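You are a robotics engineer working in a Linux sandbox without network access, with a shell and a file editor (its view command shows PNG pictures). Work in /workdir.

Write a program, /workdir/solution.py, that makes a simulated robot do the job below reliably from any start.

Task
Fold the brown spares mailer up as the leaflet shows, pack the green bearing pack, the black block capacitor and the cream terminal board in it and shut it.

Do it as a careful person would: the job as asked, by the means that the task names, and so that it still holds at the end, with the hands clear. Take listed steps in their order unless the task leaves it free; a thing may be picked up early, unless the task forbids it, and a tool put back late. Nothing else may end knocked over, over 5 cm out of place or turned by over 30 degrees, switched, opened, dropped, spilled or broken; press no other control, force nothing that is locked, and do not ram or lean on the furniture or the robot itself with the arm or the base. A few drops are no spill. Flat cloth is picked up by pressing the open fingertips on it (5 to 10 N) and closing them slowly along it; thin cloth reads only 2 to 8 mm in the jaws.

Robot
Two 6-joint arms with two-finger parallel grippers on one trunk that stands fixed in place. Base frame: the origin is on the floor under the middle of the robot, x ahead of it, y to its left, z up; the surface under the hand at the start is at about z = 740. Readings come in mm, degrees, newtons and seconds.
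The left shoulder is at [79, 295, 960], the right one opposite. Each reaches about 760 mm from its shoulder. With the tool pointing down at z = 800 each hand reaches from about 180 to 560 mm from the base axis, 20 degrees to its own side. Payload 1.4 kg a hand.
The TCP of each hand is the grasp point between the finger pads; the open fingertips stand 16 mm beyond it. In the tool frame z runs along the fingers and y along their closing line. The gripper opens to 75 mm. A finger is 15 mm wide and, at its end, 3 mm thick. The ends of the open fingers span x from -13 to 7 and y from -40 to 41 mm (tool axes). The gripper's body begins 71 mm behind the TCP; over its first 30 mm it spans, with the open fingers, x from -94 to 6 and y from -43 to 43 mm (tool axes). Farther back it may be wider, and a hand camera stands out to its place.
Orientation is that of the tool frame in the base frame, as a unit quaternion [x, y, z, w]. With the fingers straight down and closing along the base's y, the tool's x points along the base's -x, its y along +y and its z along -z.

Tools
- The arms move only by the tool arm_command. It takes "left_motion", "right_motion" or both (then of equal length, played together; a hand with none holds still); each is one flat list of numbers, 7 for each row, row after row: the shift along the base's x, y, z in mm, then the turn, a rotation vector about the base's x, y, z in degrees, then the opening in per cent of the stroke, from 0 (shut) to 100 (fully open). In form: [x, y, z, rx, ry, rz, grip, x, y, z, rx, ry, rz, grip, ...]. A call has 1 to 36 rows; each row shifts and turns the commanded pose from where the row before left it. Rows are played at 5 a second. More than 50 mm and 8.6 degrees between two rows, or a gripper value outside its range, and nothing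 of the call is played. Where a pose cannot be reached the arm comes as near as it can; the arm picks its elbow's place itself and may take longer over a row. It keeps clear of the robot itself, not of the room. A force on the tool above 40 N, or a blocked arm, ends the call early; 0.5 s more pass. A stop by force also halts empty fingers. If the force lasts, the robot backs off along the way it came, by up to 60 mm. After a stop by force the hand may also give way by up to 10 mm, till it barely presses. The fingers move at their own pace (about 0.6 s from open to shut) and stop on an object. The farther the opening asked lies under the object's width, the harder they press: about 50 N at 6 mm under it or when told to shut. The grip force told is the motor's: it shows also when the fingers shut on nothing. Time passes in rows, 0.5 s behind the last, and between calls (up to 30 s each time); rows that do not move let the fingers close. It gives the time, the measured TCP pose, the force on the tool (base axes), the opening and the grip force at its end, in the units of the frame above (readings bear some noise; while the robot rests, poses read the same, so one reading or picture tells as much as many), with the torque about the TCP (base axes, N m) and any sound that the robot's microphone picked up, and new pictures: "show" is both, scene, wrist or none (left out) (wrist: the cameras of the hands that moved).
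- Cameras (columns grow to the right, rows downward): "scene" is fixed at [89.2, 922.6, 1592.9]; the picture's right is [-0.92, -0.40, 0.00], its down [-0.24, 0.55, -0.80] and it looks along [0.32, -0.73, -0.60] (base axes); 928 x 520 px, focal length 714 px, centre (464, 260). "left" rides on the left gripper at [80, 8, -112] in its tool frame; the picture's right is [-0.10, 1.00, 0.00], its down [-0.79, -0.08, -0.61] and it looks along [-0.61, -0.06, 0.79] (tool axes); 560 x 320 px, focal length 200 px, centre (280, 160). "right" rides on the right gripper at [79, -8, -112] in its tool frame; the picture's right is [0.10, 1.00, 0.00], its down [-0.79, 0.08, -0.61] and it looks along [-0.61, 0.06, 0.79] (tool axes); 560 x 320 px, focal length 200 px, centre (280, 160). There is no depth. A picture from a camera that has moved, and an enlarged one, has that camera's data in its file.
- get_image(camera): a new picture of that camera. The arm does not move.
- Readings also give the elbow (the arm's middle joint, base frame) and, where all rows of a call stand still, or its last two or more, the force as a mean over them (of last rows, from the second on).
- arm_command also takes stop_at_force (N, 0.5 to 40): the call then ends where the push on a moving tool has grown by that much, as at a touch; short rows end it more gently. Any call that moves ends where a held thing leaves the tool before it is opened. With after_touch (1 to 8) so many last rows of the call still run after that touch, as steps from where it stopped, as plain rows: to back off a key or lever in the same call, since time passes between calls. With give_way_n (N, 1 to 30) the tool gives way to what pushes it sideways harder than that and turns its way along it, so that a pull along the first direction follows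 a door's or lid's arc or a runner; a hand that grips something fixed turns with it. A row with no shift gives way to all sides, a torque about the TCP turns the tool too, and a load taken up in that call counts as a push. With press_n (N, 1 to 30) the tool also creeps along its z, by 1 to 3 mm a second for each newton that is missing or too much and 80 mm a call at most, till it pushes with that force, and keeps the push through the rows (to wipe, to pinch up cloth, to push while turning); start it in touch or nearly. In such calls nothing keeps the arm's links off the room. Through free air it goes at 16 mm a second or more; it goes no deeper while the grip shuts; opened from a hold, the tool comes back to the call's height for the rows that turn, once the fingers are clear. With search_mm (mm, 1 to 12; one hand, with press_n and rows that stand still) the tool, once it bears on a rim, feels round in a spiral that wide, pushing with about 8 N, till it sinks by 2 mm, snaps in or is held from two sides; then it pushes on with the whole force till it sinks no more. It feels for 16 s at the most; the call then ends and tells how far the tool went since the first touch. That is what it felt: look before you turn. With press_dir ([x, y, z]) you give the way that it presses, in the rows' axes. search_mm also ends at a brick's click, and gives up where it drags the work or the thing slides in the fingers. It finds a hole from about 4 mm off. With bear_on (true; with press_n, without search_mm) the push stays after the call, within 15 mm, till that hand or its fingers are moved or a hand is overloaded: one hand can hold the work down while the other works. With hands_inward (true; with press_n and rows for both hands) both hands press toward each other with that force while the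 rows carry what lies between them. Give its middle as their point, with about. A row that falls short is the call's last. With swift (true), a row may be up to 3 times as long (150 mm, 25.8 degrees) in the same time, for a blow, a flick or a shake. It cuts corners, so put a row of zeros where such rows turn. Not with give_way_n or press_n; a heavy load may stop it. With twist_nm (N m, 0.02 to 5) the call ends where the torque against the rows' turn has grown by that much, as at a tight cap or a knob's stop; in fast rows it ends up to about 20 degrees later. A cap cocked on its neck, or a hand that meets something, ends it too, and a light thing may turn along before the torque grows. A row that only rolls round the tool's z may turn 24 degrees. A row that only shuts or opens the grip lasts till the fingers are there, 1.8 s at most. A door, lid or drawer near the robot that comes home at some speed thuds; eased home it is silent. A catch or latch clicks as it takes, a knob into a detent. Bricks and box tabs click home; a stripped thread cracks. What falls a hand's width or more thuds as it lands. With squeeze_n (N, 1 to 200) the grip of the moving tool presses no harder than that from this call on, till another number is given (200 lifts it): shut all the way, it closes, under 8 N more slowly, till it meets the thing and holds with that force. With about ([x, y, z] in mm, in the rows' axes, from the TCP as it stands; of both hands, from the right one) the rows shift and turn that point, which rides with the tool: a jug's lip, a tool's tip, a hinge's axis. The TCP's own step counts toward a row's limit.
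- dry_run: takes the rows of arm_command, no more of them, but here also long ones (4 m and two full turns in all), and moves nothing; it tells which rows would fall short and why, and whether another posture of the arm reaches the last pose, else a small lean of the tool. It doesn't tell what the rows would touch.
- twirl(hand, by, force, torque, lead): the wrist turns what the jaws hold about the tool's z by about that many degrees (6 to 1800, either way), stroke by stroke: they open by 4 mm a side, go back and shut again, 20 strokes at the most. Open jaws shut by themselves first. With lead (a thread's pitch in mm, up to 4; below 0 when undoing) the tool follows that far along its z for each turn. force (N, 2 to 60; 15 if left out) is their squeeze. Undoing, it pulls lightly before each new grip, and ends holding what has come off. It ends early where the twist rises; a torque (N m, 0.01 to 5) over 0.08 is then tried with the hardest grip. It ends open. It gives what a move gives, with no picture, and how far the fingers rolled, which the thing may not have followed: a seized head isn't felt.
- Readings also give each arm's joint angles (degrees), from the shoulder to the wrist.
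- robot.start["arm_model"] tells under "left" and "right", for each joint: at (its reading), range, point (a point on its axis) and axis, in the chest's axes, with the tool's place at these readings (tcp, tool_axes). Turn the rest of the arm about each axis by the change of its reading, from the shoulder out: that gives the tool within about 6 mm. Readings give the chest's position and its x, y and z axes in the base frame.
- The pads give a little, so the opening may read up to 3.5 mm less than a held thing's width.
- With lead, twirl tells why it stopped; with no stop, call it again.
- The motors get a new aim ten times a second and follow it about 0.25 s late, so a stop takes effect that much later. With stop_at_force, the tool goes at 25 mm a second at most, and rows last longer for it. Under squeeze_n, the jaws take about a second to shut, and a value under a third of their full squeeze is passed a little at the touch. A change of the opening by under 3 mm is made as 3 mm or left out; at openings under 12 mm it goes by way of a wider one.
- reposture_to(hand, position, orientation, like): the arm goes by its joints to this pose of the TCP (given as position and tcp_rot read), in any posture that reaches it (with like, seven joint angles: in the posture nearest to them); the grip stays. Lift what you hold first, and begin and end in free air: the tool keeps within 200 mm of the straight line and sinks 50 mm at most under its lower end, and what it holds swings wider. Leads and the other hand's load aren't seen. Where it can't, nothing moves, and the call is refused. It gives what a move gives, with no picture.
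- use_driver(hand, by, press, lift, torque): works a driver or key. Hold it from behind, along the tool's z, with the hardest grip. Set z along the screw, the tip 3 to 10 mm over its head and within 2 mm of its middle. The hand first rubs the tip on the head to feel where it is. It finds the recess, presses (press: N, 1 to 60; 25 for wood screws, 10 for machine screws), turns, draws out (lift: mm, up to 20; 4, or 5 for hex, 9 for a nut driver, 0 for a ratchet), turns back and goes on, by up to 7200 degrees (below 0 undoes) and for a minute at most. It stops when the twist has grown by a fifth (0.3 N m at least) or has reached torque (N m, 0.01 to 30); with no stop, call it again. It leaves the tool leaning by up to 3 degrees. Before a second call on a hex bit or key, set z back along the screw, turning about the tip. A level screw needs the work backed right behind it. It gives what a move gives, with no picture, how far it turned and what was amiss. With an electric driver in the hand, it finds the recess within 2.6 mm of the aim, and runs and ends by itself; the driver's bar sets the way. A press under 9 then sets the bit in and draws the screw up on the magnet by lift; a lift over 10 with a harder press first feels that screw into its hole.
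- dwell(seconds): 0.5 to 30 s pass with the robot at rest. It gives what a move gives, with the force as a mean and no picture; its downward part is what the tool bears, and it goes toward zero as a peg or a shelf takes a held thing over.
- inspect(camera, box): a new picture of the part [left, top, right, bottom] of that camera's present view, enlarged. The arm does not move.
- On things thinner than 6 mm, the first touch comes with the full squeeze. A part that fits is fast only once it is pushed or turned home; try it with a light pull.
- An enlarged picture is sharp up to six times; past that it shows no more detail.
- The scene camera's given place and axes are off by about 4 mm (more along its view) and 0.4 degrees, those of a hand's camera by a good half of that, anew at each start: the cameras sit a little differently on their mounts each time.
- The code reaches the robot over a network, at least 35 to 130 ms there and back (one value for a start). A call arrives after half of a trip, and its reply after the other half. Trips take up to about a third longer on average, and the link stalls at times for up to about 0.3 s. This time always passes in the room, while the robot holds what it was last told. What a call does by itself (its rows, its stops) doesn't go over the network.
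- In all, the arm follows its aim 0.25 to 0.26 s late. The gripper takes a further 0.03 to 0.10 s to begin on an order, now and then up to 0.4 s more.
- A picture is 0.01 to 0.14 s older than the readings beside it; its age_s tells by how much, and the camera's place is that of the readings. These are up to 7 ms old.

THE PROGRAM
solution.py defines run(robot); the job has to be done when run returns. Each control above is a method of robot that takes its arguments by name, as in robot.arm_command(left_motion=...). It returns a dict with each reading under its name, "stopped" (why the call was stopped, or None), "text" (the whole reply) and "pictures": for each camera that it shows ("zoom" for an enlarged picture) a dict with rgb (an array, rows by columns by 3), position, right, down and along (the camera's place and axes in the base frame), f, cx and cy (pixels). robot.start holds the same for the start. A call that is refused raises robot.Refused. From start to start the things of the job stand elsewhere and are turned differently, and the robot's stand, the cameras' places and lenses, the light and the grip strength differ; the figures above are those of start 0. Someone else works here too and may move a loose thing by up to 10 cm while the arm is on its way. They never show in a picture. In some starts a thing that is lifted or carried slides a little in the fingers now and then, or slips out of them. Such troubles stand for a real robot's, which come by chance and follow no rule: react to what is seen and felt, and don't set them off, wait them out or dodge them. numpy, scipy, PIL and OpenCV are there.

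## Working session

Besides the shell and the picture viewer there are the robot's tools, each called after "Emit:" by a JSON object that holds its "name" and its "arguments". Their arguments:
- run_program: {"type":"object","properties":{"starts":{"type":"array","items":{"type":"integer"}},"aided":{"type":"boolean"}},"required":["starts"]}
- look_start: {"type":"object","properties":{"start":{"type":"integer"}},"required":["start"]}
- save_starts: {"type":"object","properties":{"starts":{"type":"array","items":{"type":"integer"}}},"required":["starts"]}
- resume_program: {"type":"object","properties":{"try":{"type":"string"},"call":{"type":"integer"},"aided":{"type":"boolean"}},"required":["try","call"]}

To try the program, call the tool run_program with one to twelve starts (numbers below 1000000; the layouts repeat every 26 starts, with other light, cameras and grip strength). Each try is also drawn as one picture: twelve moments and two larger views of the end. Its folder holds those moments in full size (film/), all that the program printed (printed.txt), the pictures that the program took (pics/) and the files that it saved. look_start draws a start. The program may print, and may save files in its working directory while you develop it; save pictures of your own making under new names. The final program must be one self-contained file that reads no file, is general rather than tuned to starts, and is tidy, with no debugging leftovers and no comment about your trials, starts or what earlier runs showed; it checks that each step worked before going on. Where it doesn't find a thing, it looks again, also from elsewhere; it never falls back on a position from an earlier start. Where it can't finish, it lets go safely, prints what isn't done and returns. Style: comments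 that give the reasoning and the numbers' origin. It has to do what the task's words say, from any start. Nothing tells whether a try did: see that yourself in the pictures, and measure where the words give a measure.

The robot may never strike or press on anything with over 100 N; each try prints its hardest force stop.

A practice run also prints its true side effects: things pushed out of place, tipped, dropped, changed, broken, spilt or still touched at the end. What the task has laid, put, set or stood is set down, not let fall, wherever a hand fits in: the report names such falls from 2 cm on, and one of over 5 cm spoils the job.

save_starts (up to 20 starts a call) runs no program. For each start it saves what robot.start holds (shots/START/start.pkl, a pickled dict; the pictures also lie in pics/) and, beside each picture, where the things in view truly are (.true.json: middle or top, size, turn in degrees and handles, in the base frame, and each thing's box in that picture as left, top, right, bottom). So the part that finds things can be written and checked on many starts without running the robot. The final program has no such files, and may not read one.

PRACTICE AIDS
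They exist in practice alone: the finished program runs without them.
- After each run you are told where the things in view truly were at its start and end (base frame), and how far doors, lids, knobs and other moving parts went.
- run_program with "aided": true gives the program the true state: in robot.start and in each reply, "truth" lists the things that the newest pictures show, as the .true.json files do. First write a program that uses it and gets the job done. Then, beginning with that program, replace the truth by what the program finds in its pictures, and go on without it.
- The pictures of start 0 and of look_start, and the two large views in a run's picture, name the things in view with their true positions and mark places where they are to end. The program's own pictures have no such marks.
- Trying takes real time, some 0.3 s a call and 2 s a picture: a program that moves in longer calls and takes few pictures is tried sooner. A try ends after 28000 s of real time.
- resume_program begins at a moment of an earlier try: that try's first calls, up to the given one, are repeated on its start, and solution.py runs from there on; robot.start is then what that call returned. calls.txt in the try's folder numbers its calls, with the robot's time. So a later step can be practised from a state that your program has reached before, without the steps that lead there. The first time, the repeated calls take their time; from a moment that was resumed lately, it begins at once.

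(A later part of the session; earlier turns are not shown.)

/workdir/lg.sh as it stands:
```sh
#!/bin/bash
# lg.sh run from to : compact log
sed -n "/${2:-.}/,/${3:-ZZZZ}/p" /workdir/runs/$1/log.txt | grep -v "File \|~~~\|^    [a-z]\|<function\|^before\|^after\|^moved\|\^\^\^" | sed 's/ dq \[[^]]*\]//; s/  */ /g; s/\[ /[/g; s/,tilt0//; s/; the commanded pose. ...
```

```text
truly, at the end (base frame, mm): brown spares mailer middle [403.0, -3.0, 741.0], turned -84.0 degrees; brown spares mailer inside top [407.0, -3.0, 743.0], turned -84.0 degrees; cream terminal board middle [410.0, -49.0, 754.0], turned 5.0 degrees; brown spares mailer left wall top middle [393.0, 82.0, 800.0], turned to 79.5 degrees (shut 90.0, open 0.0); brown spares mailer right wall top middle [412.0, -88.0, 800.0], turned to 83.1 degrees (shut 90.0, open 0.0); brown spares mailer right front ear middle [380.0, -91.0, 770.0], turned to 89.5 degrees (shut 90.0, open 0.0); brown spares mailer left front ear middle [362.0, 78.0, 770.0], turned to 89.5 degrees (shut 90.0, open 0.0); brown spares mailer left outer wall middle [393.0, 85.0, 771.0], turned to 89.6 degrees (shut 90.0, open 0.0); brown spares mailer left inner wall middle [394.0, 78.0, 772.0], turned to 99.7 degrees (shut 90.0, open 0.0); brown spares mailer left lid wing middle [395.0, 72.0, 776.0], turned to 95.8 degrees (shut 90.0, open 0.0); brown spares mailer right outer wall middle [412.0, -91.0, 771.0], turned to 89.6 degrees (shut 90.0, open 0.0); brown spares mailer right lid wing middle [411.0, -78.0, 776.0], turned to 93.6 degrees (shut 90.0, open 0.0); brown spares mailer right inner wall middle [411.0, -84.0, 772.0], turned to 96.1 degrees (shut 90.0, open 0.0); brown spares mailer left back ear middle [424.0, 85.0, 769.0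], turned to 89.5 degrees (shut 90.0, open 0.0); brown spares mailer right back ear middle [442.0, -84.0, 769.0], turned to 89.5 degrees (shut 90.0, open 0.0); brown spares mailer lid middle [403.0, -3.0, 797.0], turned to 91.1 degrees (shut 90.0, open 0.0)
truly, parts that move: brown spares mailer left inner wall turns from 90 (shut) to 0 (open) degrees: -0 at the start, -0.3 to 110.4 on the way, 99.7 at the end; brown spares mailer left wall top turns from 90 (shut) to 0 (open) degrees: -0 at the start, -0.1 to 89.1 on the way, 79.5 at the end; brown spares mailer front wall turns from 90 (shut) to 0 (open) degrees: -0 at the start, -0 to 149.1 on the way, 89.1 at the end; brown spares mailer left front ear turns from 90 (shut) to 0 (open) degrees: -0 at the start, -37.5 to 152.3 on the way, 89.5 at the end; brown spares mailer left outer wall turns from 90 (shut) to 0 (open) degrees: -0 at the start, -0.1 to 90.5 on the way, 89.6 at the end; brown spares mailer right front ear turns from 90 (shut) to 0 (open) degrees: -0 at the start, -37.5 to 151.4 on the way, 89.5 at the end; brown spares mailer left back ear turns from 90 (shut) to 0 (open) degrees: -0 at the start, -2.5 to 149.9 on the way, 89.5 at the end; brown spares mailer right outer wall turns from 90 (shut) to 0 (open) degrees: -0 at the start, -0.1 to 90.5 on the way, 89.6 at the end

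start 74: the program ran to its end; ended at 905 s after 428 calls; force stops 0; side effects: none; picture: runs/074_start74/film.png
truly, at the start (base frame, mm): brown spares mailer middle [359.0, 154.0, 742.0], turned -94.0 degrees; green bearing pack middle [386.0, 357.0, 752.0], turned 35.0 degrees; brown spares mailer inside top [363.0, 154.0, 743.0], turned -94.0 degrees; black block capacitor middle [274.0, 348.0, 750.0], turned 35.0 degrees; cream terminal board middle [505.0, -191.0, 751.0], turned -138.0 degrees; brown spares mailer right front ear middle [267.0, 51.0, 742.0], turned to -0.0 degrees (shut 90.0, open 0.0); brown spares mailer left wall top middle [371.0, 304.0, 742.0], turned to -0.0 degrees (shut 90.0, open 0.0); brown spares mailer left front ear middle [284.0, 270.0, 742.0], turned to -0.0 degrees (shut 90.0, open 0.0); brown spares mailer left inner wall middle [373.0, 335.0, 741.0], turned to 0.0 degrees (shut 90.0, open 0.0); brown spares mailer left outer wall middle [368.0, 271.0, 742.0], turned to 0.0 degrees (shut 90.0, open 0.0); brown spares mailer right wall top middle [348.0, 5.0, 742.0], turned to 0.0 degrees (shut 90.0, open 0.0); brown spares mailer right outer wall middle [351.0, 37.0, 742.0], turned to -0.0 degrees (shut 90.0, open 0.0); brown spares mailer right inner wall middle [346.0, -27.0, 742.0], turned to 0.0 degrees (shut 90.0, open 0.0); brown spares mailer left back ear middle [452.0, 257.0, 741.0], turned to 0.0 degrees (shut 90.0, open 0.0); brown spares mailer front wall middle [275.0, 161.0, 742.0], turned to -0.0 degrees (shut 90.0, open 0.0); brown spares mailer right back ear middle [435.0, 38.0, 741.0], turned to 0.0 degrees (shut 90.0, open 0.0)
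truly, at the end (base frame, mm): brown spares mailer middle [410.0, -3.0, 741.0], turned -89.0 degrees; green bearing pack middle [406.0, 36.0, 752.0], turned -90.0 degrees; brown spares mailer inside top [414.0, -3.0, 743.0], turned -89.0 degrees; black block capacitor middle [408.0, -9.0, 753.0], turned 0.0 degrees; cream terminal board middle [408.0, -48.0, 754.0], turned 0.0 degrees; brown spares mailer right wall top middle [412.0, -88.0, 800.0], turned to 81.1 degrees (shut 90.0, open 0.0); brown spares mailer left wall top middle [408.0, 83.0, 800.0], turned to 80.8 degrees (shut 90.0, open 0.0); brown spares mailer right outer wall middle [412.0, -91.0, 771.0], turned to 89.6 degrees (shut 90.0, open 0.0); brown spares mailer left outer wall middle [408.0, 86.0, 771.0], turned to 89.6 degrees (shut 90.0, open 0.0); brown spares mailer right lid wing middle [412.0, -78.0, 776.0], turned to 93.8 degrees (shut 90.0, open 0.0); brown spares mailer right inner wall middle [412.0, -84.0, 772.0], turned to 98.1 degrees (shut 90.0, open 0.0); brown spares mailer left lid wing middle [409.0, 73.0, 776.0], turned to 92.5 degrees (shut 90.0, open 0.0); brown spares mailer left inner wall middle [408.0, 79.0, 772.0], turned to 98.4 degrees (shut 90.0, open 0.0); brown spares mailer lid middle [410.0, -3.0, 797.0], turned to 91.1 degrees (shut 90.0, open 0.0); brown spares mailer front wall middle [353.0, -4.0, 770.0], turned to 89.1 degrees (shut 90.0, open 0.0); brown spares mailer tuck flap middle [356.0, -4.0, 769.0], turned to 88.5 degrees (shut 90.0, open 0.0)
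truly, parts that move: brown spares mailer right front ear turns from 90 (shut) to 0 (open) degrees: -0 at the start, -28.6 to 151.9 on the way, 89.5 at the end; brown spares mailer left wall top turns from 90 (shut) to 0 (open) degrees: -0 at the start, -0.1 to 99 on the way, 80.8 at the end; brown spares mailer left front ear turns from 90 (shut) to 0 (open) degrees: -0 at the start, -28.6 to 150.3 on the way, 89.5 at the end; brown spares mailer left inner wall turns from 90 (shut) to 0 (open) degrees: 0 at the start, -0.4 to 110.6 on the way, 98.4 at the end; brown spares mailer left outer wall turns from 90 (shut) to 0 (open) degrees: 0 at the start, -0.1 to 90.6 on the way, 89.6 at the end; brown spares mailer right wall top turns from 90 (shut) to 0 (open) degrees: 0 at the start, -0.1 to 99.2 on the way, 81.1 at the end; brown spares mailer right outer wall turns from 90 (shut) to 0 (open) degrees: -0 at the start, -0.1 to 90.6 on the way, 89.6 at the end; brown spares mailer right inner wall turns from 90 (shut) to 0 (open) degrees: 0 at the start, -0.3 to 109.7 on the way, 98.1 at the end

start 75: the program ran to its end; ended at 864 s after 424 calls; force stops 0; side effects: none; picture: runs/074_start75/film.png
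truly, at the start (base frame, mm): brown spares mailer middle [413.0, -8.0, 742.0], turned 4.0 degrees; green bearing pack middle [274.0, 357.0, 749.0], turned -93.0 degrees; brown spares mailer inside top [412.0, -4.0, 743.0], turned 4.0 degrees; black block capacitor middle [489.0, 311.0, 750.0], turned -102.0 degrees; cream terminal board middle [520.0, -186.0, 751.0], turned -67.0 degrees; brown spares mailer left front ear middle [309.0, -99.0, 742.0], turned to -0.0 degrees (shut 90.0, open 0.0); brown spares mailer left outer wall middle [295.0, -16.0, 742.0], turned to -0.0 degrees (shut 90.0, open 0.0); brown spares mailer left wall top middle [263.0, -18.0, 742.0], turned to -0.0 degrees (shut 90.0, open 0.0); brown spares mailer front wall middle [419.0, -93.0, 742.0], turned to -0.0 degrees (shut 90.0, open 0.0); brown spares mailer left inner wall middle [232.0, -21.0, 742.0], turned to -0.0 degrees (shut 90.0, open 0.0); brown spares mailer left back ear middle [297.0, 68.0, 742.0], turned to -0.0 degrees (shut 90.0, open 0.0); brown spares mailer left lid wing middle [303.0, 155.0, 742.0], turned to -0.0 degrees (shut 90.0, open 0.0); brown spares mailer back wall middle [407.0, 78.0, 742.0], turned to -0.1 degrees (shut 90.0, open 0.0); brown spares mailer lid middle [401.0, 161.0, 742.0], turned to -0.0 degrees (shut 90.0, open 0.0); brown spares mailer tuck flap middle [395.0, 241.0, 742.0], turned to 0.0 degrees (shut 90.0, open 0.0); brown spares mailer right front ear middle [528.0, -84.0, 742.0], turned to -0.0 degrees (shut 90.0, open 0.0)
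truly, at the end (base frame, mm): brown spares mailer middle [407.0, -23.0, 741.0], turned -88.0 degrees; brown spares mailer inside top [411.0, -23.0, 743.0], turned -88.0 degrees; black block capacitor middle [405.0, -31.0, 753.0], turned -178.0 degrees; cream terminal board middle [408.0, -71.0, 754.0], turned 2.0 degrees; brown spares mailer right wall top middle [410.0, -109.0, 800.0], turned to 79.2 degrees (shut 90.0, open 0.0); brown spares mailer left wall top middle [404.0, 62.0, 800.0], turned to 81.1 degrees (shut 90.0, open 0.0); brown spares mailer right outer wall middle [411.0, -112.0, 771.0], turned to 89.6 degrees (shut 90.0, open 0.0); brown spares mailer right lid wing middle [410.0, -99.0, 776.0], turned to 92.6 degrees (shut 90.0, open 0.0); brown spares mailer right inner wall middle [410.0, -105.0, 772.0], turned to 99.9 degrees (shut 90.0, open 0.0); brown spares mailer lid middle [407.0, -23.0, 797.0], turned to 91.1 degrees (shut 90.0, open 0.0); brown spares mailer left outer wall middle [404.0, 65.0, 771.0], turned to 89.6 degrees (shut 90.0, open 0.0); curved phase paper middle [352.0, -410.0, 770.0], turned 0.0 degrees; brown spares mailer left lid wing middle [405.0, 52.0, 776.0], turned to 93.4 degrees (shut 90.0, open 0.0); brown spares mailer left inner wall middle [404.0, 58.0, 772.0], turned to 98.1 degrees (shut 90.0, open 0.0); brown spares mailer front wall middle [350.0, -26.0, 770.0], turned to 89.1 degrees (shut 90.0, open 0.0); brown spares mailer tuck flap middle [353.0, -25.0, 769.0], turned to 88.5 degrees (shut 90.0, open 0.0)
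truly, parts that move: brown spares mailer left front ear turns from 90 (shut) to 0 (open) degrees: -0 at the start, -27.9 to 148.8 on the way, 89.5 at the end; brown spares mailer left outer wall turns from 90 (shut) to 0 (open) degrees: -0 at the start, -0.1 to 90.4 on the way, 89.6 at the end; brown spares mailer left wall top turns from 90 (shut) to 0 (open) degrees: -0 at the start, -0.2 to 99.2 on the way, 81.1 at the end; brown spares mailer front wall turns from 90 (shut) to 0 (open) degrees: -0 at the start, -0.1 to 146.9 on the way, 89.1 at the end; brown spares mailer left inner wall turns from 90 (shut) to 0 (open) degrees: -0 at the start, -0.1 to 109 on the way, 98.1 at the end; brown spares mailer left back ear turns from 90 (shut) to 0 (open) degrees: -0 at the start, -4.3 to 151.9 on the way, 89.5 at the end; brown spares mailer left lid wing turns from 90 (shut) to 0 (open) degrees: -0 at the start, -0 to 158 on the way, 93.4 at the end; brown spares mailer back wall turns from 90 (shut) to 0 (open) degrees: -0.1 at the start, -0.1 to 136.8 on the way, 91.3 at the end

start 76: the program ran to its end; ended at 1182 s after 497 calls; force stops 1, the hardest at 40 N; side effects: none; picture: runs/074_start76/film.png
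truly, at the start (base frame, mm): brown spares mailer middle [499.0, -73.0, 742.0], turned 59.0 degrees; green bearing pack middle [474.0, 231.0, 749.0], turned 51.0 degrees; brown spares mailer inside top [496.0, -71.0, 743.0], turned 59.0 degrees; black block capacitor middle [620.0, 203.0, 750.0], turned -24.0 degrees; cream terminal board middle [536.0, -452.0, 751.0], turned 161.0 degrees; brown spares mailer tuck flap middle [286.0, 57.0, 742.0], turned to 0.0 degrees (shut 90.0, open 0.0); brown spares mailer left lid wing middle [303.0, -68.0, 742.0], turned to -0.0 degrees (shut 90.0, open 0.0); brown spares mailer left back ear middle [370.0, -123.0, 742.0], turned to -0.0 degrees (shut 90.0, open 0.0); brown spares mailer lid middle [355.0, 15.0, 742.0], turned to -0.0 degrees (shut 90.0, open 0.0); brown spares mailer right lid wing middle [405.0, 99.0, 742.0], turned to -0.0 degrees (shut 90.0, open 0.0); brown spares mailer left wall top middle [421.0, -201.0, 742.0], turned to -0.0 degrees (shut 90.0, open 0.0); brown spares mailer left outer wall middle [438.0, -173.0, 742.0], turned to -0.0 degrees (shut 90.0, open 0.0); brown spares mailer left inner wall middle [405.0, -228.0, 742.0], turned to -0.0 degrees (shut 90.0, open 0.0); brown spares mailer back wall middle [426.0, -29.0, 742.0], turned to -0.1 degrees (shut 90.0, open 0.0); brown spares mailer right back ear middle [484.0, 64.0, 742.0], turned to -0.0 degrees (shut 90.0, open 0.0); brown spares mailer left front ear middle [514.0, -211.0, 742.0], turned to -0.0 degrees (shut 90.0, open 0.0)
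truly, at the end (base frame, mm): green bearing pack middle [420.0, 50.0, 752.0], turned 1.0 degrees; black block capacitor middle [420.0, 4.0, 753.0], turned 180.0 degrees; brown spares mailer left wall top middle [422.0, 94.0, 800.0], turned to 80.5 degrees (shut 90.0, open 0.0); brown spares mailer right wall top middle [423.0, -77.0, 800.0], turned to 81.1 degrees (shut 90.0, open 0.0); brown spares mailer left outer wall middle [422.0, 97.0, 771.0], turned to 89.6 degrees (shut 90.0, open 0.0); brown spares mailer left lid wing middle [423.0, 84.0, 776.0], turned to 93.9 degrees (shut 90.0, open 0.0); brown spares mailer left inner wall middle [422.0, 90.0, 772.0], turned to 98.7 degrees (shut 90.0, open 0.0); brown spares mailer right outer wall middle [423.0, -80.0, 771.0], turned to 89.6 degrees (shut 90.0, open 0.0); brown spares mailer right lid wing middle [423.0, -67.0, 776.0], turned to 93.2 degrees (shut 90.0, open 0.0); brown spares mailer right inner wall middle [423.0, -73.0, 772.0], turned to 98.1 degrees (shut 90.0, open 0.0); brown spares mailer left back ear middle [453.0, 93.0, 769.0], turned to 89.5 degrees (shut 90.0, open 0.0); brown spares mailer right back ear middle [453.0, -77.0, 769.0], turned to 89.5 degrees (shut 90.0, open 0.0); brown spares mailer lid middle [423.0, 8.0, 797.0], turned to 91.1 degrees (shut 90.0, open 0.0); brown spares mailer front wall middle [366.0, 8.0, 770.0], turned to 89.1 degrees (shut 90.0, open 0.0); brown spares mailer tuck flap middle [369.0, 8.0, 769.0], turned to 88.4 degrees (shut 90.0, open 0.0); brown spares mailer back wall middle [478.0, 8.0, 771.0], turned to 91.3 degrees (shut 90.0, open 0.0)
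truly, parts that move: brown spares mailer tuck flap turns from 90 (shut) to 0 (open) degrees: 0 at the start, -1.3 to 119.5 on the way, 88.4 at the end; brown spares mailer left lid wing turns from 90 (shut) to 0 (open) degrees: -0 at the start, -0 to 161.1 on the way, 93.9 at the end; brown spares mailer left back ear turns from 90 (shut) to 0 (open) degrees: -0 at the start, -6 to 149.7 on the way, 89.5 at the end; brown spares mailer lid turns from 90 (shut) to 0 (open) degrees: -0 at the start, -45.4 to 91.1 on the way, 91.1 at the end; brown spares mailer right lid wing turns from 90 (shut) to 0 (open) degrees: -0 at the start, -0 to 157.9 on the way, 93.2 at the end; brown spares mailer left wall top turns from 90 (shut) to 0 (open) degrees: -0 at the start, -0.4 to 97.5 on the way, 80.5 at the end; brown spares mailer left outer wall turns from 90 (shut) to 0 (open) degrees: -0 at the start, -0.2 to 90.5 on the way, 89.6 at the end; brown spares mailer left inner wall turns from 90 (shut) to 0 (open) degrees: -0 at the start, -0.2 to 107 on the way, 98.7 at the end

start 77: the program ran to its end; ended at 881 s after 427 calls; force stops 1, the hardest at 40 N; side effects: none; picture: runs/074_start77/film.png
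truly, at the start (base frame, mm): brown spares mailer middle [440.0, -17.0, 742.0], turned -27.0 degrees; green bearing pack middle [367.0, 289.0, 749.0], turned -93.0 degrees; brown spares mailer inside top [441.0, -14.0, 743.0], turned -27.0 degrees; black block capacitor middle [348.0, 192.0, 750.0], turned -147.0 degrees; cream terminal board middle [439.0, -350.0, 751.0], turned 49.0 degrees; brown spares mailer left front ear middle [303.0, -42.0, 742.0], turned to -0.0 degrees (shut 90.0, open 0.0); brown spares mailer front wall middle [401.0, -93.0, 742.0], turned to -0.0 degrees (shut 90.0, open 0.0); brown spares mailer left inner wall middle [278.0, 66.0, 741.0], turned to -0.0 degrees (shut 90.0, open 0.0); brown spares mailer left back ear middle [380.0, 108.0, 742.0], turned to -0.0 degrees (shut 90.0, open 0.0); brown spares mailer left wall top middle [306.0, 51.0, 742.0], turned to -0.0 degrees (shut 90.0, open 0.0); brown spares mailer left outer wall middle [335.0, 36.0, 742.0], turned to -0.1 degrees (shut 90.0, open 0.0); brown spares mailer left lid wing middle [430.0, 179.0, 742.0], turned to 0.0 degrees (shut 90.0, open 0.0); brown spares mailer right front ear middle [499.0, -142.0, 742.0], turned to -0.0 degrees (shut 90.0, open 0.0); brown spares mailer back wall middle [479.0, 59.0, 742.0], turned to -0.1 degrees (shut 90.0, open 0.0); brown spares mailer lid middle [517.0, 134.0, 742.0], turned to -0.0 degrees (shut 90.0, open 0.0); brown spares mailer right outer wall middle [544.0, -71.0, 742.0], turned to -0.0 degrees (shut 90.0, open 0.0)
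truly, at the end (base frame, mm): brown spares mailer middle [430.0, -8.0, 741.0], turned -87.0 degrees; green bearing pack middle [428.0, -12.0, 752.0], turned -179.0 degrees; brown spares mailer inside top [434.0, -8.0, 743.0], turned -87.0 degrees; cream terminal board middle [431.0, -56.0, 754.0], turned -179.0 degrees; brown spares mailer right wall top middle [434.0, -93.0, 800.0], turned to 80.8 degrees (shut 90.0, open 0.0); brown spares mailer left wall top middle [426.0, 77.0, 800.0], turned to 81.2 degrees (shut 90.0, open 0.0); brown spares mailer right front ear middle [402.0, -95.0, 770.0], turned to 89.5 degrees (shut 90.0, open 0.0); brown spares mailer left front ear middle [394.0, 76.0, 770.0], turned to 89.5 degrees (shut 90.0, open 0.0); brown spares mailer right outer wall middle [434.0, -96.0, 771.0], turned to 89.6 degrees (shut 90.0, open 0.0); brown spares mailer right lid wing middle [434.0, -84.0, 776.0], turned to 92.7 degrees (shut 90.0, open 0.0); brown spares mailer right inner wall middle [434.0, -89.0, 772.0], turned to 98.4 degrees (shut 90.0, open 0.0); brown spares mailer left outer wall middle [426.0, 80.0, 771.0], turned to 89.6 degrees (shut 90.0, open 0.0); brown spares mailer left lid wing middle [427.0, 68.0, 776.0], turned to 93.1 degrees (shut 90.0, open 0.0); brown spares mailer left inner wall middle [426.0, 73.0, 772.0], turned to 98.0 degrees (shut 90.0, open 0.0); brown spares mailer right back ear middle [465.0, -92.0, 769.0], turned to 89.5 degrees (shut 90.0, open 0.0); brown spares mailer left back ear middle [457.0, 78.0, 769.0], turned to 89.5 degrees (shut 90.0, open 0.0)
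truly, parts that move: brown spares mailer left front ear turns from 90 (shut) to 0 (open) degrees: -0 at the start, -24 to 149.2 on the way, 89.5 at the end; brown spares mailer front wall turns from 90 (shut) to 0 (open) degrees: -0 at the start, -0.1 to 145 on the way, 89.1 at the end; brown spares mailer left inner wall turns from 90 (shut) to 0 (open) degrees: -0 at the start, -0.4 to 101.5 on the way, 98 at the end; brown spares mailer left back ear turns from 90 (shut) to 0 (open) degrees: -0 at the start, -0.6 to 149.3 on the way, 89.5 at the end; brown spares mailer left wall top turns from 90 (shut) to 0 (open) degrees: -0 at the start, -0 to 98.6 on the way, 81.2 at the end; brown spares mailer left outer wall turns from 90 (shut) to 0 (open) degrees: -0.1 at the start, -0.1 to 90.5 on the way, 89.6 at the end; brown spares mailer left lid wing turns from 90 (shut) to 0 (open) degrees: 0 at the start, 0 to 157.9 on the way, 93.1 at the end; brown spares mailer right front ear turns from 90 (shut) to 0 (open) degrees: -0 at the start, -24 to 150.9 on the way, 89.5 at the end
```

```bash
cd /workdir; ls; ls runs | tail -15; cat b.sh final.sh lg2.sh; wc -l src/*.py
```

```text
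__pycache__
b.sh
exp
final.sh
lg.sh
lg2.sh
m.py
mk.sh
mock
pics
runs
shots
solution.py
src
start0
t
tmp
trace.pkl
zm.py
073_start41
073_start44
073_start48
074_start55
074_start57
074_start61
074_start65
074_start68
074_start71
074_start72
074_start73
074_start74
074_start75
074_start76
074_start77
#!/bin/bash
# b.sh main.py : build a development solution.py
cd /workdir; cat src/[a-z]_*.py src/dev.py $1 > solution.py
#!/bin/bash
# final.sh : build the deliverable (no dev lines)
cd /workdir; cat src/[a-z]_*.py | grep -v -E '#d$' > solution.py; python3 -c "import ast;ast.parse(open('solution.py').read())"; wc -l solution.py
#!/bin/bash
./lg.sh "$@" | tr '\n' '~' | sed -E 's/~ (green|black|cream) \[[^]]*\] yaw [^ ]* in box \[[^]]*\] [-0-9]+ tilt [0-9]+//g' | tr '~' '\n' | cut -c1-200
    81 src/a_base.py
   358 src/b_arm.py
   123 src/c_mailer.py
   429 src/d_sight.py
   107 src/dev.py
   205 src/f_watch.py
   309 src/g_parts.py
   131 src/h_place.py
   188 src/k_fold.py
   157 src/l_walls.py
   191 src/m_sides.py
   246 src/n_lid.py
  2525 total
```

```bash
cd /workdir; cat src/f_watch.py; ls runs/074_start65; cat runs/074_start65/log.txt | head -60
```

```text
# Joint readings, the same for both arms. At REST a hand waits high beside the mailer and its camera
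# has all of it in view. The SURVEY postures keep each hand to its own side, 75 mm over the table or
# more, and were chosen so that together they best pin down the errors of the working postures.
REST = (16, -9, 98, 76, 77, -37)
SURVEY = [REST, (54, -11, 124, 67, 117, -80), (-2, 49, 65, 73, 55, -93), (-1, 29, 97, 76, 50, -91),
          (46, -3, 150, -7, 119, -56), (54, -15, 144, 35, 140, -8), (12, 51, 78, 76, 54, 47),
          (18, 37, 98, 58, 60, 59), (-28, 18, 123, 25, 29, 93), REST, (12, 15, 138, -15, 53, -33),
          (14, 12, 136, 4, 43, -45), REST]
ASIDE = (-19, *REST[1:])    # leaves the other hand the whole table
LOOKOUTS = [REST, (-12, 5, 100, 70, 85, -10), (10, 25, 65, 75, 85, 30)]
FIXED = (1e-3, 1e-3)
WIDE = (30, 22, 16, 12, 8, 6, 4, 3, 2, 2)


def sight_blank(view, guesses):
    """Fit this view's camera to the flat blank. Gives the blank's place that did it, the moved view
    and the covariance of its camera, or None if under 90 of the rim's 230 points show."""
    best = (90, None)
    for box in guesses:
        moved = copy.copy(view)
        (found,), covariance = fit(box, [moved], FIXED, {}, WIDE)
        if found > best[0]:
            best = found, (box, moved, covariance[-7:-1, -7:-1])
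    return best[1]


def adjust_arm(arm, shots):
    """Find the joints' offsets, the foot's shift and tilt and the camera's mount that bring the
    camera to where each picture of the blank shows it to have been. Gives each picture's misfit."""
    def misfits(values):
        arm.offset, arm.shift, arm.tilt, arm.mount = np.split(values, [6, 9, 11])
        for q, position, axes, weight in shots:
            p, now = arm.camera(q)
            yield weight @ np.r_[axes.T @ (p - position), rotvec(axes.T @ now)]

    # The errors' usual sizes. The arms' weight tips the trunk forward by about a degree.
    spread = np.repeat([3, 15, 0.6, 2.3, 4.5, 0.25], [6, 3, 2, 2, 1, 3])
    usual = -1.0 * (np.arange(17) == 10)
    values = least_squares(lambda v: np.concatenate([*misfits(v), (v - usual) / spread]),
                           np.r_[arm.offset, arm.shift, arm.tilt, arm.mount], loss="soft_l1",
                           f_scale=2, x_scale="jac", max_nfev=4).x
    return [np.linalg.norm(misfit) for misfit in misfits(values)]


class Watch(Rig):
    """What the cameras tell: the arms' errors, and where the mailer and the parts are."""

    def __init__(self, robot):
        super().__init__(robot)
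        self.parts = the_parts()
        self.free = set(NAMES[1:])      # the creases that are not locked yet
        self.eyes = {name: View(picture, picture["position"], camera_axes(picture), (6, 0.5))
                     for name, picture in robot.start["pictures"].items()}

    def give_room(self, arm):
        self.other(arm).posture(ASIDE)

    def stand_by(self, posture=REST):
        """Bring both hands, which are clear of the work, to a posture and let them come to rest.
        One that is across on the other's side goes first."""
        for arm in sorted(self.arms, key=Arm.across, reverse=True):
            first = arm.across() > 0
            if arm.rows or np.abs(arm.wanted - posture).max() > 1:
                arm.posture(posture, OPEN).wait(2)
            if first:
                self.meet()
        self.play()
        self.regain(posture)

    def view(self, camera, points=None, slack=(1.5, 0.25)):
        """A new view by that camera, enlarged to what shows these points if any are given."""
        eye = self.eyes[camera]
        if camera != "scene":
            eye.position, eye.axes = getattr(self, camera).camera()
        if points is None:
            picture = self.robot.get_image(camera=camera)["pictures"][camera]
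        else:
            pixels = eye.project(points)
            low = np.clip(pixels.min(0), 0, eye.size - 60)
            box = [int(v) for v in (*low, *np.clip(pixels.max(0), low + 60, eye.size))]
            picture = self.robot.inspect(camera=camera, box=box)["pictures"]["zoom"]
        hands = self.left.hand() + self.right.hand()
        return View(picture, eye.position, eye.axes, slack, eye.cast, hands)

    def views(self, points=None, posture=REST):
        """Use all three cameras, with the hands in that posture."""
        self.stand_by(posture)
        return [self.view(camera, points) for camera in self.eyes]

    def round_mailer(self, margin, angles={}):
        axes, origins = self.box.but(angles).placed()
        rim = np.einsum("pij,pj->pi", axes[RIM_PANELS], RIM_POINTS) + origins[RIM_PANELS]
        return np.vstack([rim + margin * way for way in (X, -X, Y, -Y, Z)])

    # ---- calibration

    def calibrate(self):
        """The flat blank is the target: its die-cut is known and it lies on the table. The scene
        camera says where, and both arms are then brought to agree with that. The survey counts
        only if the blank lay still meanwhile."""
        for posture in LOOKOUTS * 2:
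            for arm in self.arms:
                arm.posture(posture)
            self.play()
            view = self.view("scene", slack=(6, 0.5))
            if not (seen := sight_blank(view, flat_candidates([view]))):
                continue
            self.box = seen[0]
            view = self.view("scene", self.round_mailer(40), (6, 0.5))
            fit(self.box, [view], (30, 5), {}, WIDE)
            self.eyes["scene"].position, self.eyes["scene"].axes = view.position, view.axes
            views = self.survey()
            after = copy.copy(self.box)
            (found,), _ = fit(after, [self.view("scene", self.round_mailer(40), FIXED)], (10, 3), {})
            moved = np.linalg.norm(after.centre - self.box.centre) + 3 * abs(after.yaw - self.box.yaw)
            print('   moved', moved, found)  #d
            if views and found > 90 and moved < 2.5:
                return views
        raise Stuck("the flat blank could not be measured")

    def survey(self):
        """Gives the views taken, or none if too few of them agree on an arm's errors."""
        shots, misfits, views = {arm: [] for arm in self.arms}, {}, []
        for posture in SURVEY:
            for arm in self.arms:
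                arm.posture(posture, OPEN).wait(2)
            self.play(show="wrist")
            for arm in self.arms:
                view = View(self.reply["pictures"][arm.name], *arm.camera(), (30, 5),
                            self.eyes[arm.name].cast, arm.hand())
                if not (seen := sight_blank(view, [self.box]) or sight_blank(view, flat_candidates([view]))):
                    continue
                box, view, covariance = seen
                back = turn(Z, self.box.yaw - box.yaw)
                view.position = [*self.box.centre, 0] + back @ (view.position - [*box.centre, 0])
                view.axes = back @ view.axes
                # The readings' rounding adds some 0.07 degree and 0.3 mm to each picture's error.
                weight = np.linalg.cholesky(np.linalg.inv(
                    covariance + np.diag(np.repeat([0.3, 0.07], 3) ** 2))).T
                shots[arm].append((arm.q, view.position, view.axes, weight))
                misfits[arm] = adjust_arm(arm, shots[arm])
                views.append(view)
        for arm in self.arms: print('  ', arm.name, np.array(misfits[arm]), arm.offset, arm.shift, arm.tilt, arm.mount)  #d
        return views if all(np.sum(np.less(misfits.get(arm, []), 5)) >= 6 for arm in self.arms) else []

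    # ---- the parts

    def floor_at(self, centre):
        """The height of what a part lies on there: the card, or the table."""
        place = (complex(*centre) - complex(*self.box.centre)) / heading(self.box.yaw)
        panel = SHEET[tuple(np.clip([place.imag + 300, place.real + 300], 0, 599).astype(int))]
        flat = panel and all(abs(self.box.angles[name]) < 25 for name in lineage(NAMES[panel - 1]))
        return TABLE + CARD * bool(flat)

    def spot(self, part, views, guesses, least=1.12):
        """Put the part where it matches the views best near one of the guesses, if well enough."""
        score, centre, yaw = max((match_part(part, views, guess, self.floor_at(guess))
                                  for guess in guesses), key=lambda match: match[0])
        print('   spot', part.name, f'{score:.2f}', centre, yaw)  #d
        if score > least:
            part.centre, part.yaw, part.floor = centre, yaw, self.floor_at(centre)
            if part.period == 360 and len(views) == 1 and turned_round(views[0], centre, yaw, part.floor):
                part.centre, part.yaw = centre - turn(Z, yaw)[:2, 1] * LUGS, yaw + 180
        return score > least

    def find(self, part, views=()):
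        """Seek a part all over the table, from other places too if it doesn't show."""
        views = list(views)
        for posture in [None] * bool(views) + LOOKOUTS:
            views += self.views(posture=posture) if posture else []
            guesses = part_candidates(part, views)
            if self.spot(part, views, guesses):
                return
        raise Stuck(f"the {part.name} was not found")

    # ---- the mailer

    def look(self, expected={}, worked=()):
        """Measure the mailer after a step that worked some creases and should have left these
        angles. If it isn't where it was, it is sought in whole pictures and from other places."""
        points = np.vstack([self.round_mailer(60), self.round_mailer(60, expected)])
        for posture in [REST, *LOOKOUTS]:
            views = self.views(points, posture)
            score, share, box = locate(self.box.but(expected), views, worked, self.free)
            if share < 0.8 or any(abs(box.angles[name] - expected[name]) > 15 for name in worked):
                score, share, box = max((score, share, box), locate(self.box, views, worked, self.free),
                                        key=lambda match: match[0])
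            self.looked(views, expected, worked, share, box)  #d
            if share > 0.7 and (points is None or np.linalg.norm(box.centre - self.box.centre) < 40):
                self.box = box
                return
            points = None
        raise Stuck("the mailer was lost from sight")

    def look_flat(self):
        for posture in LOOKOUTS:
            views = self.views(posture=posture)
            found, box = max(((sum(fit(box, copy.deepcopy(views), (30, 5), {}, WIDE)[0]), box)
                              for box in flat_candidates(views, 2)), key=lambda match: match[0])
            print('   flat', found, box.centre, box.yaw)  #d
            if found > 200:
                self.box = box.but(self.box.angles)
                return
        raise Stuck("the blank was lost from sight")
calls.txt
film
film.png
log.txt
pics
printed.txt
solution.py
spotb017.pkl
spotb020.pkl
spotb024.pkl
spotb028.pkl
spotg017.pkl
survey017.pkl
trace.pkl
z031.jpg
   left [1.1 1.2 5.  1.8 1.6 1.1 1.3 1.5 1.2 1.6 2.1 1.8 1.1] [-0.3  0.2  0.3  0.3 -1.8  0.2] [ 4.6 -3.3  0.5] [ 0.3 -1. ] [ 1.8 -0.3 -3.2 -0.1  0.  -0.1]
   right [1.  1.  2.9 1.3 1.6 2.  1.5 1.6 1.3 0.5 1.1 1.6 0.4] [-0.3 -0.1  0.1 -2.7 -1.1 -1.1] [-10.3  -5.4   0.6] [-0.1 -0.8] [ 1.  -0.2  3.8  0.2 -0.  -0. ]
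   moved 0.05012629448337517 218
gauge [-1.  -5.7] 0.3153794100586964
[calibrated] c17 t68 box(407,27,-70,tilt0) 
      green [487.  288.3 749. ] yaw -94.0 in box [-217.9  164.4    9. ] -24 tilt 0
      black [390.  338.3 750. ] yaw -33.0 in box [-298.1   90.4   10. ] 37 tilt 0
      cream [ 474.  -302.7  751. ] yaw 77.0 in box [333.  -49.9  11. ] 147 tilt 0
   spot green bearing pack 1.70 [489. 288.] 87
      err [ 2.  -0.3] 1.0
   spot black block capacitor 1.10 [392. 339.] 327
   spot black block capacitor 1.09 [392. 339.] 327
   spot black block capacitor 1.09 [392. 339.] 327
   spot black block capacitor 1.09 [392. 339.] 327
Traceback (most recent call last):
  File "solution.py", line 2521, in guarded
    for name in steps: t=time.process_time(); (getattr(job,name) if isinstance(name,str) else name)(); print(f'== {name} done, cpu {time.process_time()-t:.0f}')
                                              ~~~~~~~~~~~~~~~~~~~~~~~~~~~~~~~~~~~~~~~~~~~~~~~~~~~~~^^
  File "solution.py", line 1631, in set_out
    self.find(part, views)
    ~~~~~~~~~^^^^^^^^^^^^^
  File "solution.py", line 1166, in find
    raise Stuck(f"the {part.name} was not found")
<run_path>.Stuck: the black block capacitor was not found

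[failed] c31 t128 box(407,27,-70,tilt0) 
      r tip [216.6 -38.2 264.6] miss [7.4 2.  3.1] F [ 1.3 -1.1  4.8] dq [-1.   0.3 -1.   0.2 -0.3 -0.7] gap 75.0
```

```bash
cd /workdir; grep -n "def match_part" -B60 -A110 src/d_sight.py | sed -n 1,220p
```

```text
298-            best.append(Mailer(centre, wrap(yaw)))
299-    return best[:count]
300-
301-
302-def part_evidence(part, view, grid, step):
303-    """On a level grid: 1 where the view shows the part's hues, with the gaps that print and brass
304-    leave in them closed up, and -1 where it shows card or table."""
305-    pixels = view.project(grid)
306-    own = view.read(np.max([view.like(*hue) for hue in part.hues], axis=0), pixels)
307-    own = cv2.morphologyEx(own, cv2.MORPH_CLOSE, disc(part.gaps / step / 2))
308-    return own - view.read(np.maximum(view.card, view.table), pixels) * (1 - own)
309-
310-
311-def disc(radius):
312-    return cv2.getStructuringElement(cv2.MORPH_ELLIPSE, (2 * round(radius) + 1,) * 2)
313-
314-
315-def part_candidates(part, views, count=3):
316-    """The likeliest places of a part: blobs of its hue and size, as many views agree."""
317-    step = 4
318-    grid = table_grid(step, z=TABLE + 12)
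319-    radius = step * np.hypot(*np.mgrid[-13:14, -13:14])
320-    inside, ring = np.float32(radius < 18), np.float32((radius > 40) & (radius < 52))
321-    votes = 0
322-    for view in views:
323-        evidence = part_evidence(part, view, grid, step)
324-        votes += (np.maximum(cv2.filter2D(evidence, -1, inside / inside.sum()), 0)
325-                  * np.maximum(cv2.filter2D(-evidence, -1, ring / ring.sum()), 0) ** 2)
326-    found = []
327-    for _ in range(count):
328-        column, row = cv2.minMaxLoc(votes)[3]
329-        found.append(grid[row, column, :2])
330-        cv2.circle(votes, (column, row), 12, 0, -1)
331-    return found
332-
333-
334-def slopes(image):
335-    """An image's steepest slope in any channel, as a complex number with its direction doubled, so
336-    that a step up and a step down along the same line are alike."""
337-    slope = np.atleast_3d(cv2.Sobel(image, -1, 1, 0) + 1j * cv2.Sobel(image, -1, 0, 1)) / 8
338-    slope = (slope ** 2).sum(2)
339-    return slope / np.sqrt(np.abs(slope) + 1e-9)
340-
341-
342-def part_template(part, view, place, yaw, level, half=56):
343-    """What the part would give at that place, on a level grid: its hues and the lines round its
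344-    silhouette and its top."""
345-    inside, top = np.zeros((2, 2 * half + 1, 2 * half + 1), np.float32)
346-    for solid in part.solids:
347-        rays = solid @ turn(Z, yaw).T + place - view.position
348-        flat = (view.position + rays * (level - view.position[2]) / rays[:, 2:] - place)[:, 1::-1] + half
349-        cv2.fillConvexPoly(inside, cv2.convexHull(np.int32(16 * flat)), 1, shift=4)
350-        cv2.fillConvexPoly(top, cv2.convexHull(np.int32(16 * flat[1::2])), 1, shift=4)
351-    lines = slopes(cv2.GaussianBlur(np.dstack([inside, top]), (0, 0), 1))
352-    lines /= np.abs(lines).sum()
353-    inside = cv2.dilate(inside, disc(part.bleed * np.linalg.norm(view.position - place) / view.f))
354-    ring = cv2.dilate(inside, disc(6)) - inside
355-    return np.float32(np.dstack([(inside / inside.sum() - ring / ring.sum()) / 2, lines.real, lines.imag]))
356-
357-
358:def match_part(part, views, guess, floor, reach=20, half=56):
359-    """Lay the part, as each camera would see it, on the pictures near a guess. Gives the score (up
360-    to 1 for its hues and 1 for its edges), the centre and the yaw. Of many views the four nearest
361-    that show the part's hues there are used; the better half of them makes the score."""
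362-    place, level = np.r_[np.round(guess), floor], floor + 10
363-    yaws, scores = np.arange(0, part.period, 3), []
364-    grid = table_grid(1, *(place[:2, None] + [-half - reach, half + reach + 1]), level)
365-    for view in sorted(views, key=lambda view: np.linalg.norm(view.position - place)):
366-        evidence = part_evidence(part, view, grid, 1)
367-        if len(scores) == 4 or np.mean(evidence[half:-half, half:-half] > 0.5) < 0.2:
368-            continue
369-        pixels = view.project(grid)
370-        lines = slopes(np.dstack([np.log(view.read(view.light, pixels) + 4), view.read(view.hue, pixels)]))
371-        # A step by a fifth counts fully; it is spread over 3 mm, or over 3 pixels where these are larger.
372-        full = 0.2 / 3 / max(1, np.linalg.norm(view.position - place) / view.f)
373-        lines /= np.maximum(np.abs(lines), full)
374-        seen = np.float32(np.dstack([evidence, lines.real, lines.imag]))
375-        scores.append([cv2.matchTemplate(seen, part_template(part, view, place, yaw, level), cv2.TM_CCORR)
376-                       for yaw in yaws])
377-    if not scores:
378-        return 0, guess, 0
379-    total = (np.maximum(scores, 0) ** 2).sum(0)
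380-    best = np.unravel_index(total.argmax(), total.shape)
381-    each = np.sort([score[best[0]][best[1:]] for score in scores])
382-    return each[len(each) // 2:].mean(), place[:2] + best[1:] - reach, yaws[best[0]]
383-
384-
385-def turned_round(view, centre, yaw, floor):
386-    """Whether the capacitor lies the other way round. Its lugs are small and often hidden, but its
387-    top has a line of print 5 mm high on their side and one half as high on the other."""
388-    top = table_grid(0.5, (-19, 19), (-17.5, 9), 21) @ turn(Z, yaw).T + [*centre, floor]
389-    ink = cv2.morphologyEx(np.log(view.read(view.light, view.project(top)) + 4), cv2.MORPH_TOPHAT, disc(9))
390-    far, near = np.array_split(np.convolve(ink.mean(0), np.ones(10), "same"), 2)
391-    return far.max() > 1.2 * near.max()
392-
393-
394-class Table:
395-    """The table's front edge, and how much room each place has to the things that stay on it."""
396-    STEP = 5
397-
398-    def __init__(self, views, box, parts):
399-        self.grid = table_grid(self.STEP)
400-        self.places = self.grid[..., 0] + 1j * self.grid[..., 1]
401-        votes = 0
402-        for view in views:
403-            rays = view.position - self.grid
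404-            steep = rays[..., 2] > 0.45 * np.linalg.norm(rays, axis=2)      # flat rays land far off
405-            votes += steep & (view.read(view.table, view.project(self.grid)) > 0.7)
406-        bare = votes >= 2
407-        columns = bare.any(0) & (np.abs(self.places[0].imag) < 420)
408-        self.edge = np.percentile(self.places[bare.argmax(0), 0].real[columns], 25)
409-        free = bare | (self.places.real < self.edge + 15) | (self.distance(self.under(box)) < 15)
410-        for part in parts:
411-            free |= np.abs(self.places - complex(*part.centre)) < 55
412-        free = cv2.morphologyEx(np.uint8(free), cv2.MORPH_CLOSE, disc(1))
413-        self.room = self.distance(free == 0)
414-
415-    def distance(self, taken):
416-        return self.STEP * cv2.distanceTransform(np.uint8(~taken), cv2.DIST_L2, 5)
417-
418-    def under(self, box):
419-        """The places that the flat blank covers."""
420-        return on_sheet((self.places - complex(*box.centre)) / heading(box.yaw))
421-
422-    def at(self, values, places):
423-        cells = (places - self.places[0, 0]) / self.STEP
424-        return values[np.clip(np.round(cells.real), 0, values.shape[0] - 1).astype(int),
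425-                      np.clip(np.round(cells.imag), 0, values.shape[1] - 1).astype(int)]
426-
427-
428-def on_sheet(places):
429-    return SHEET[tuple(np.clip(part + 300, 0, 599).astype(int) for part in (places.imag, places.real))] > 0
```

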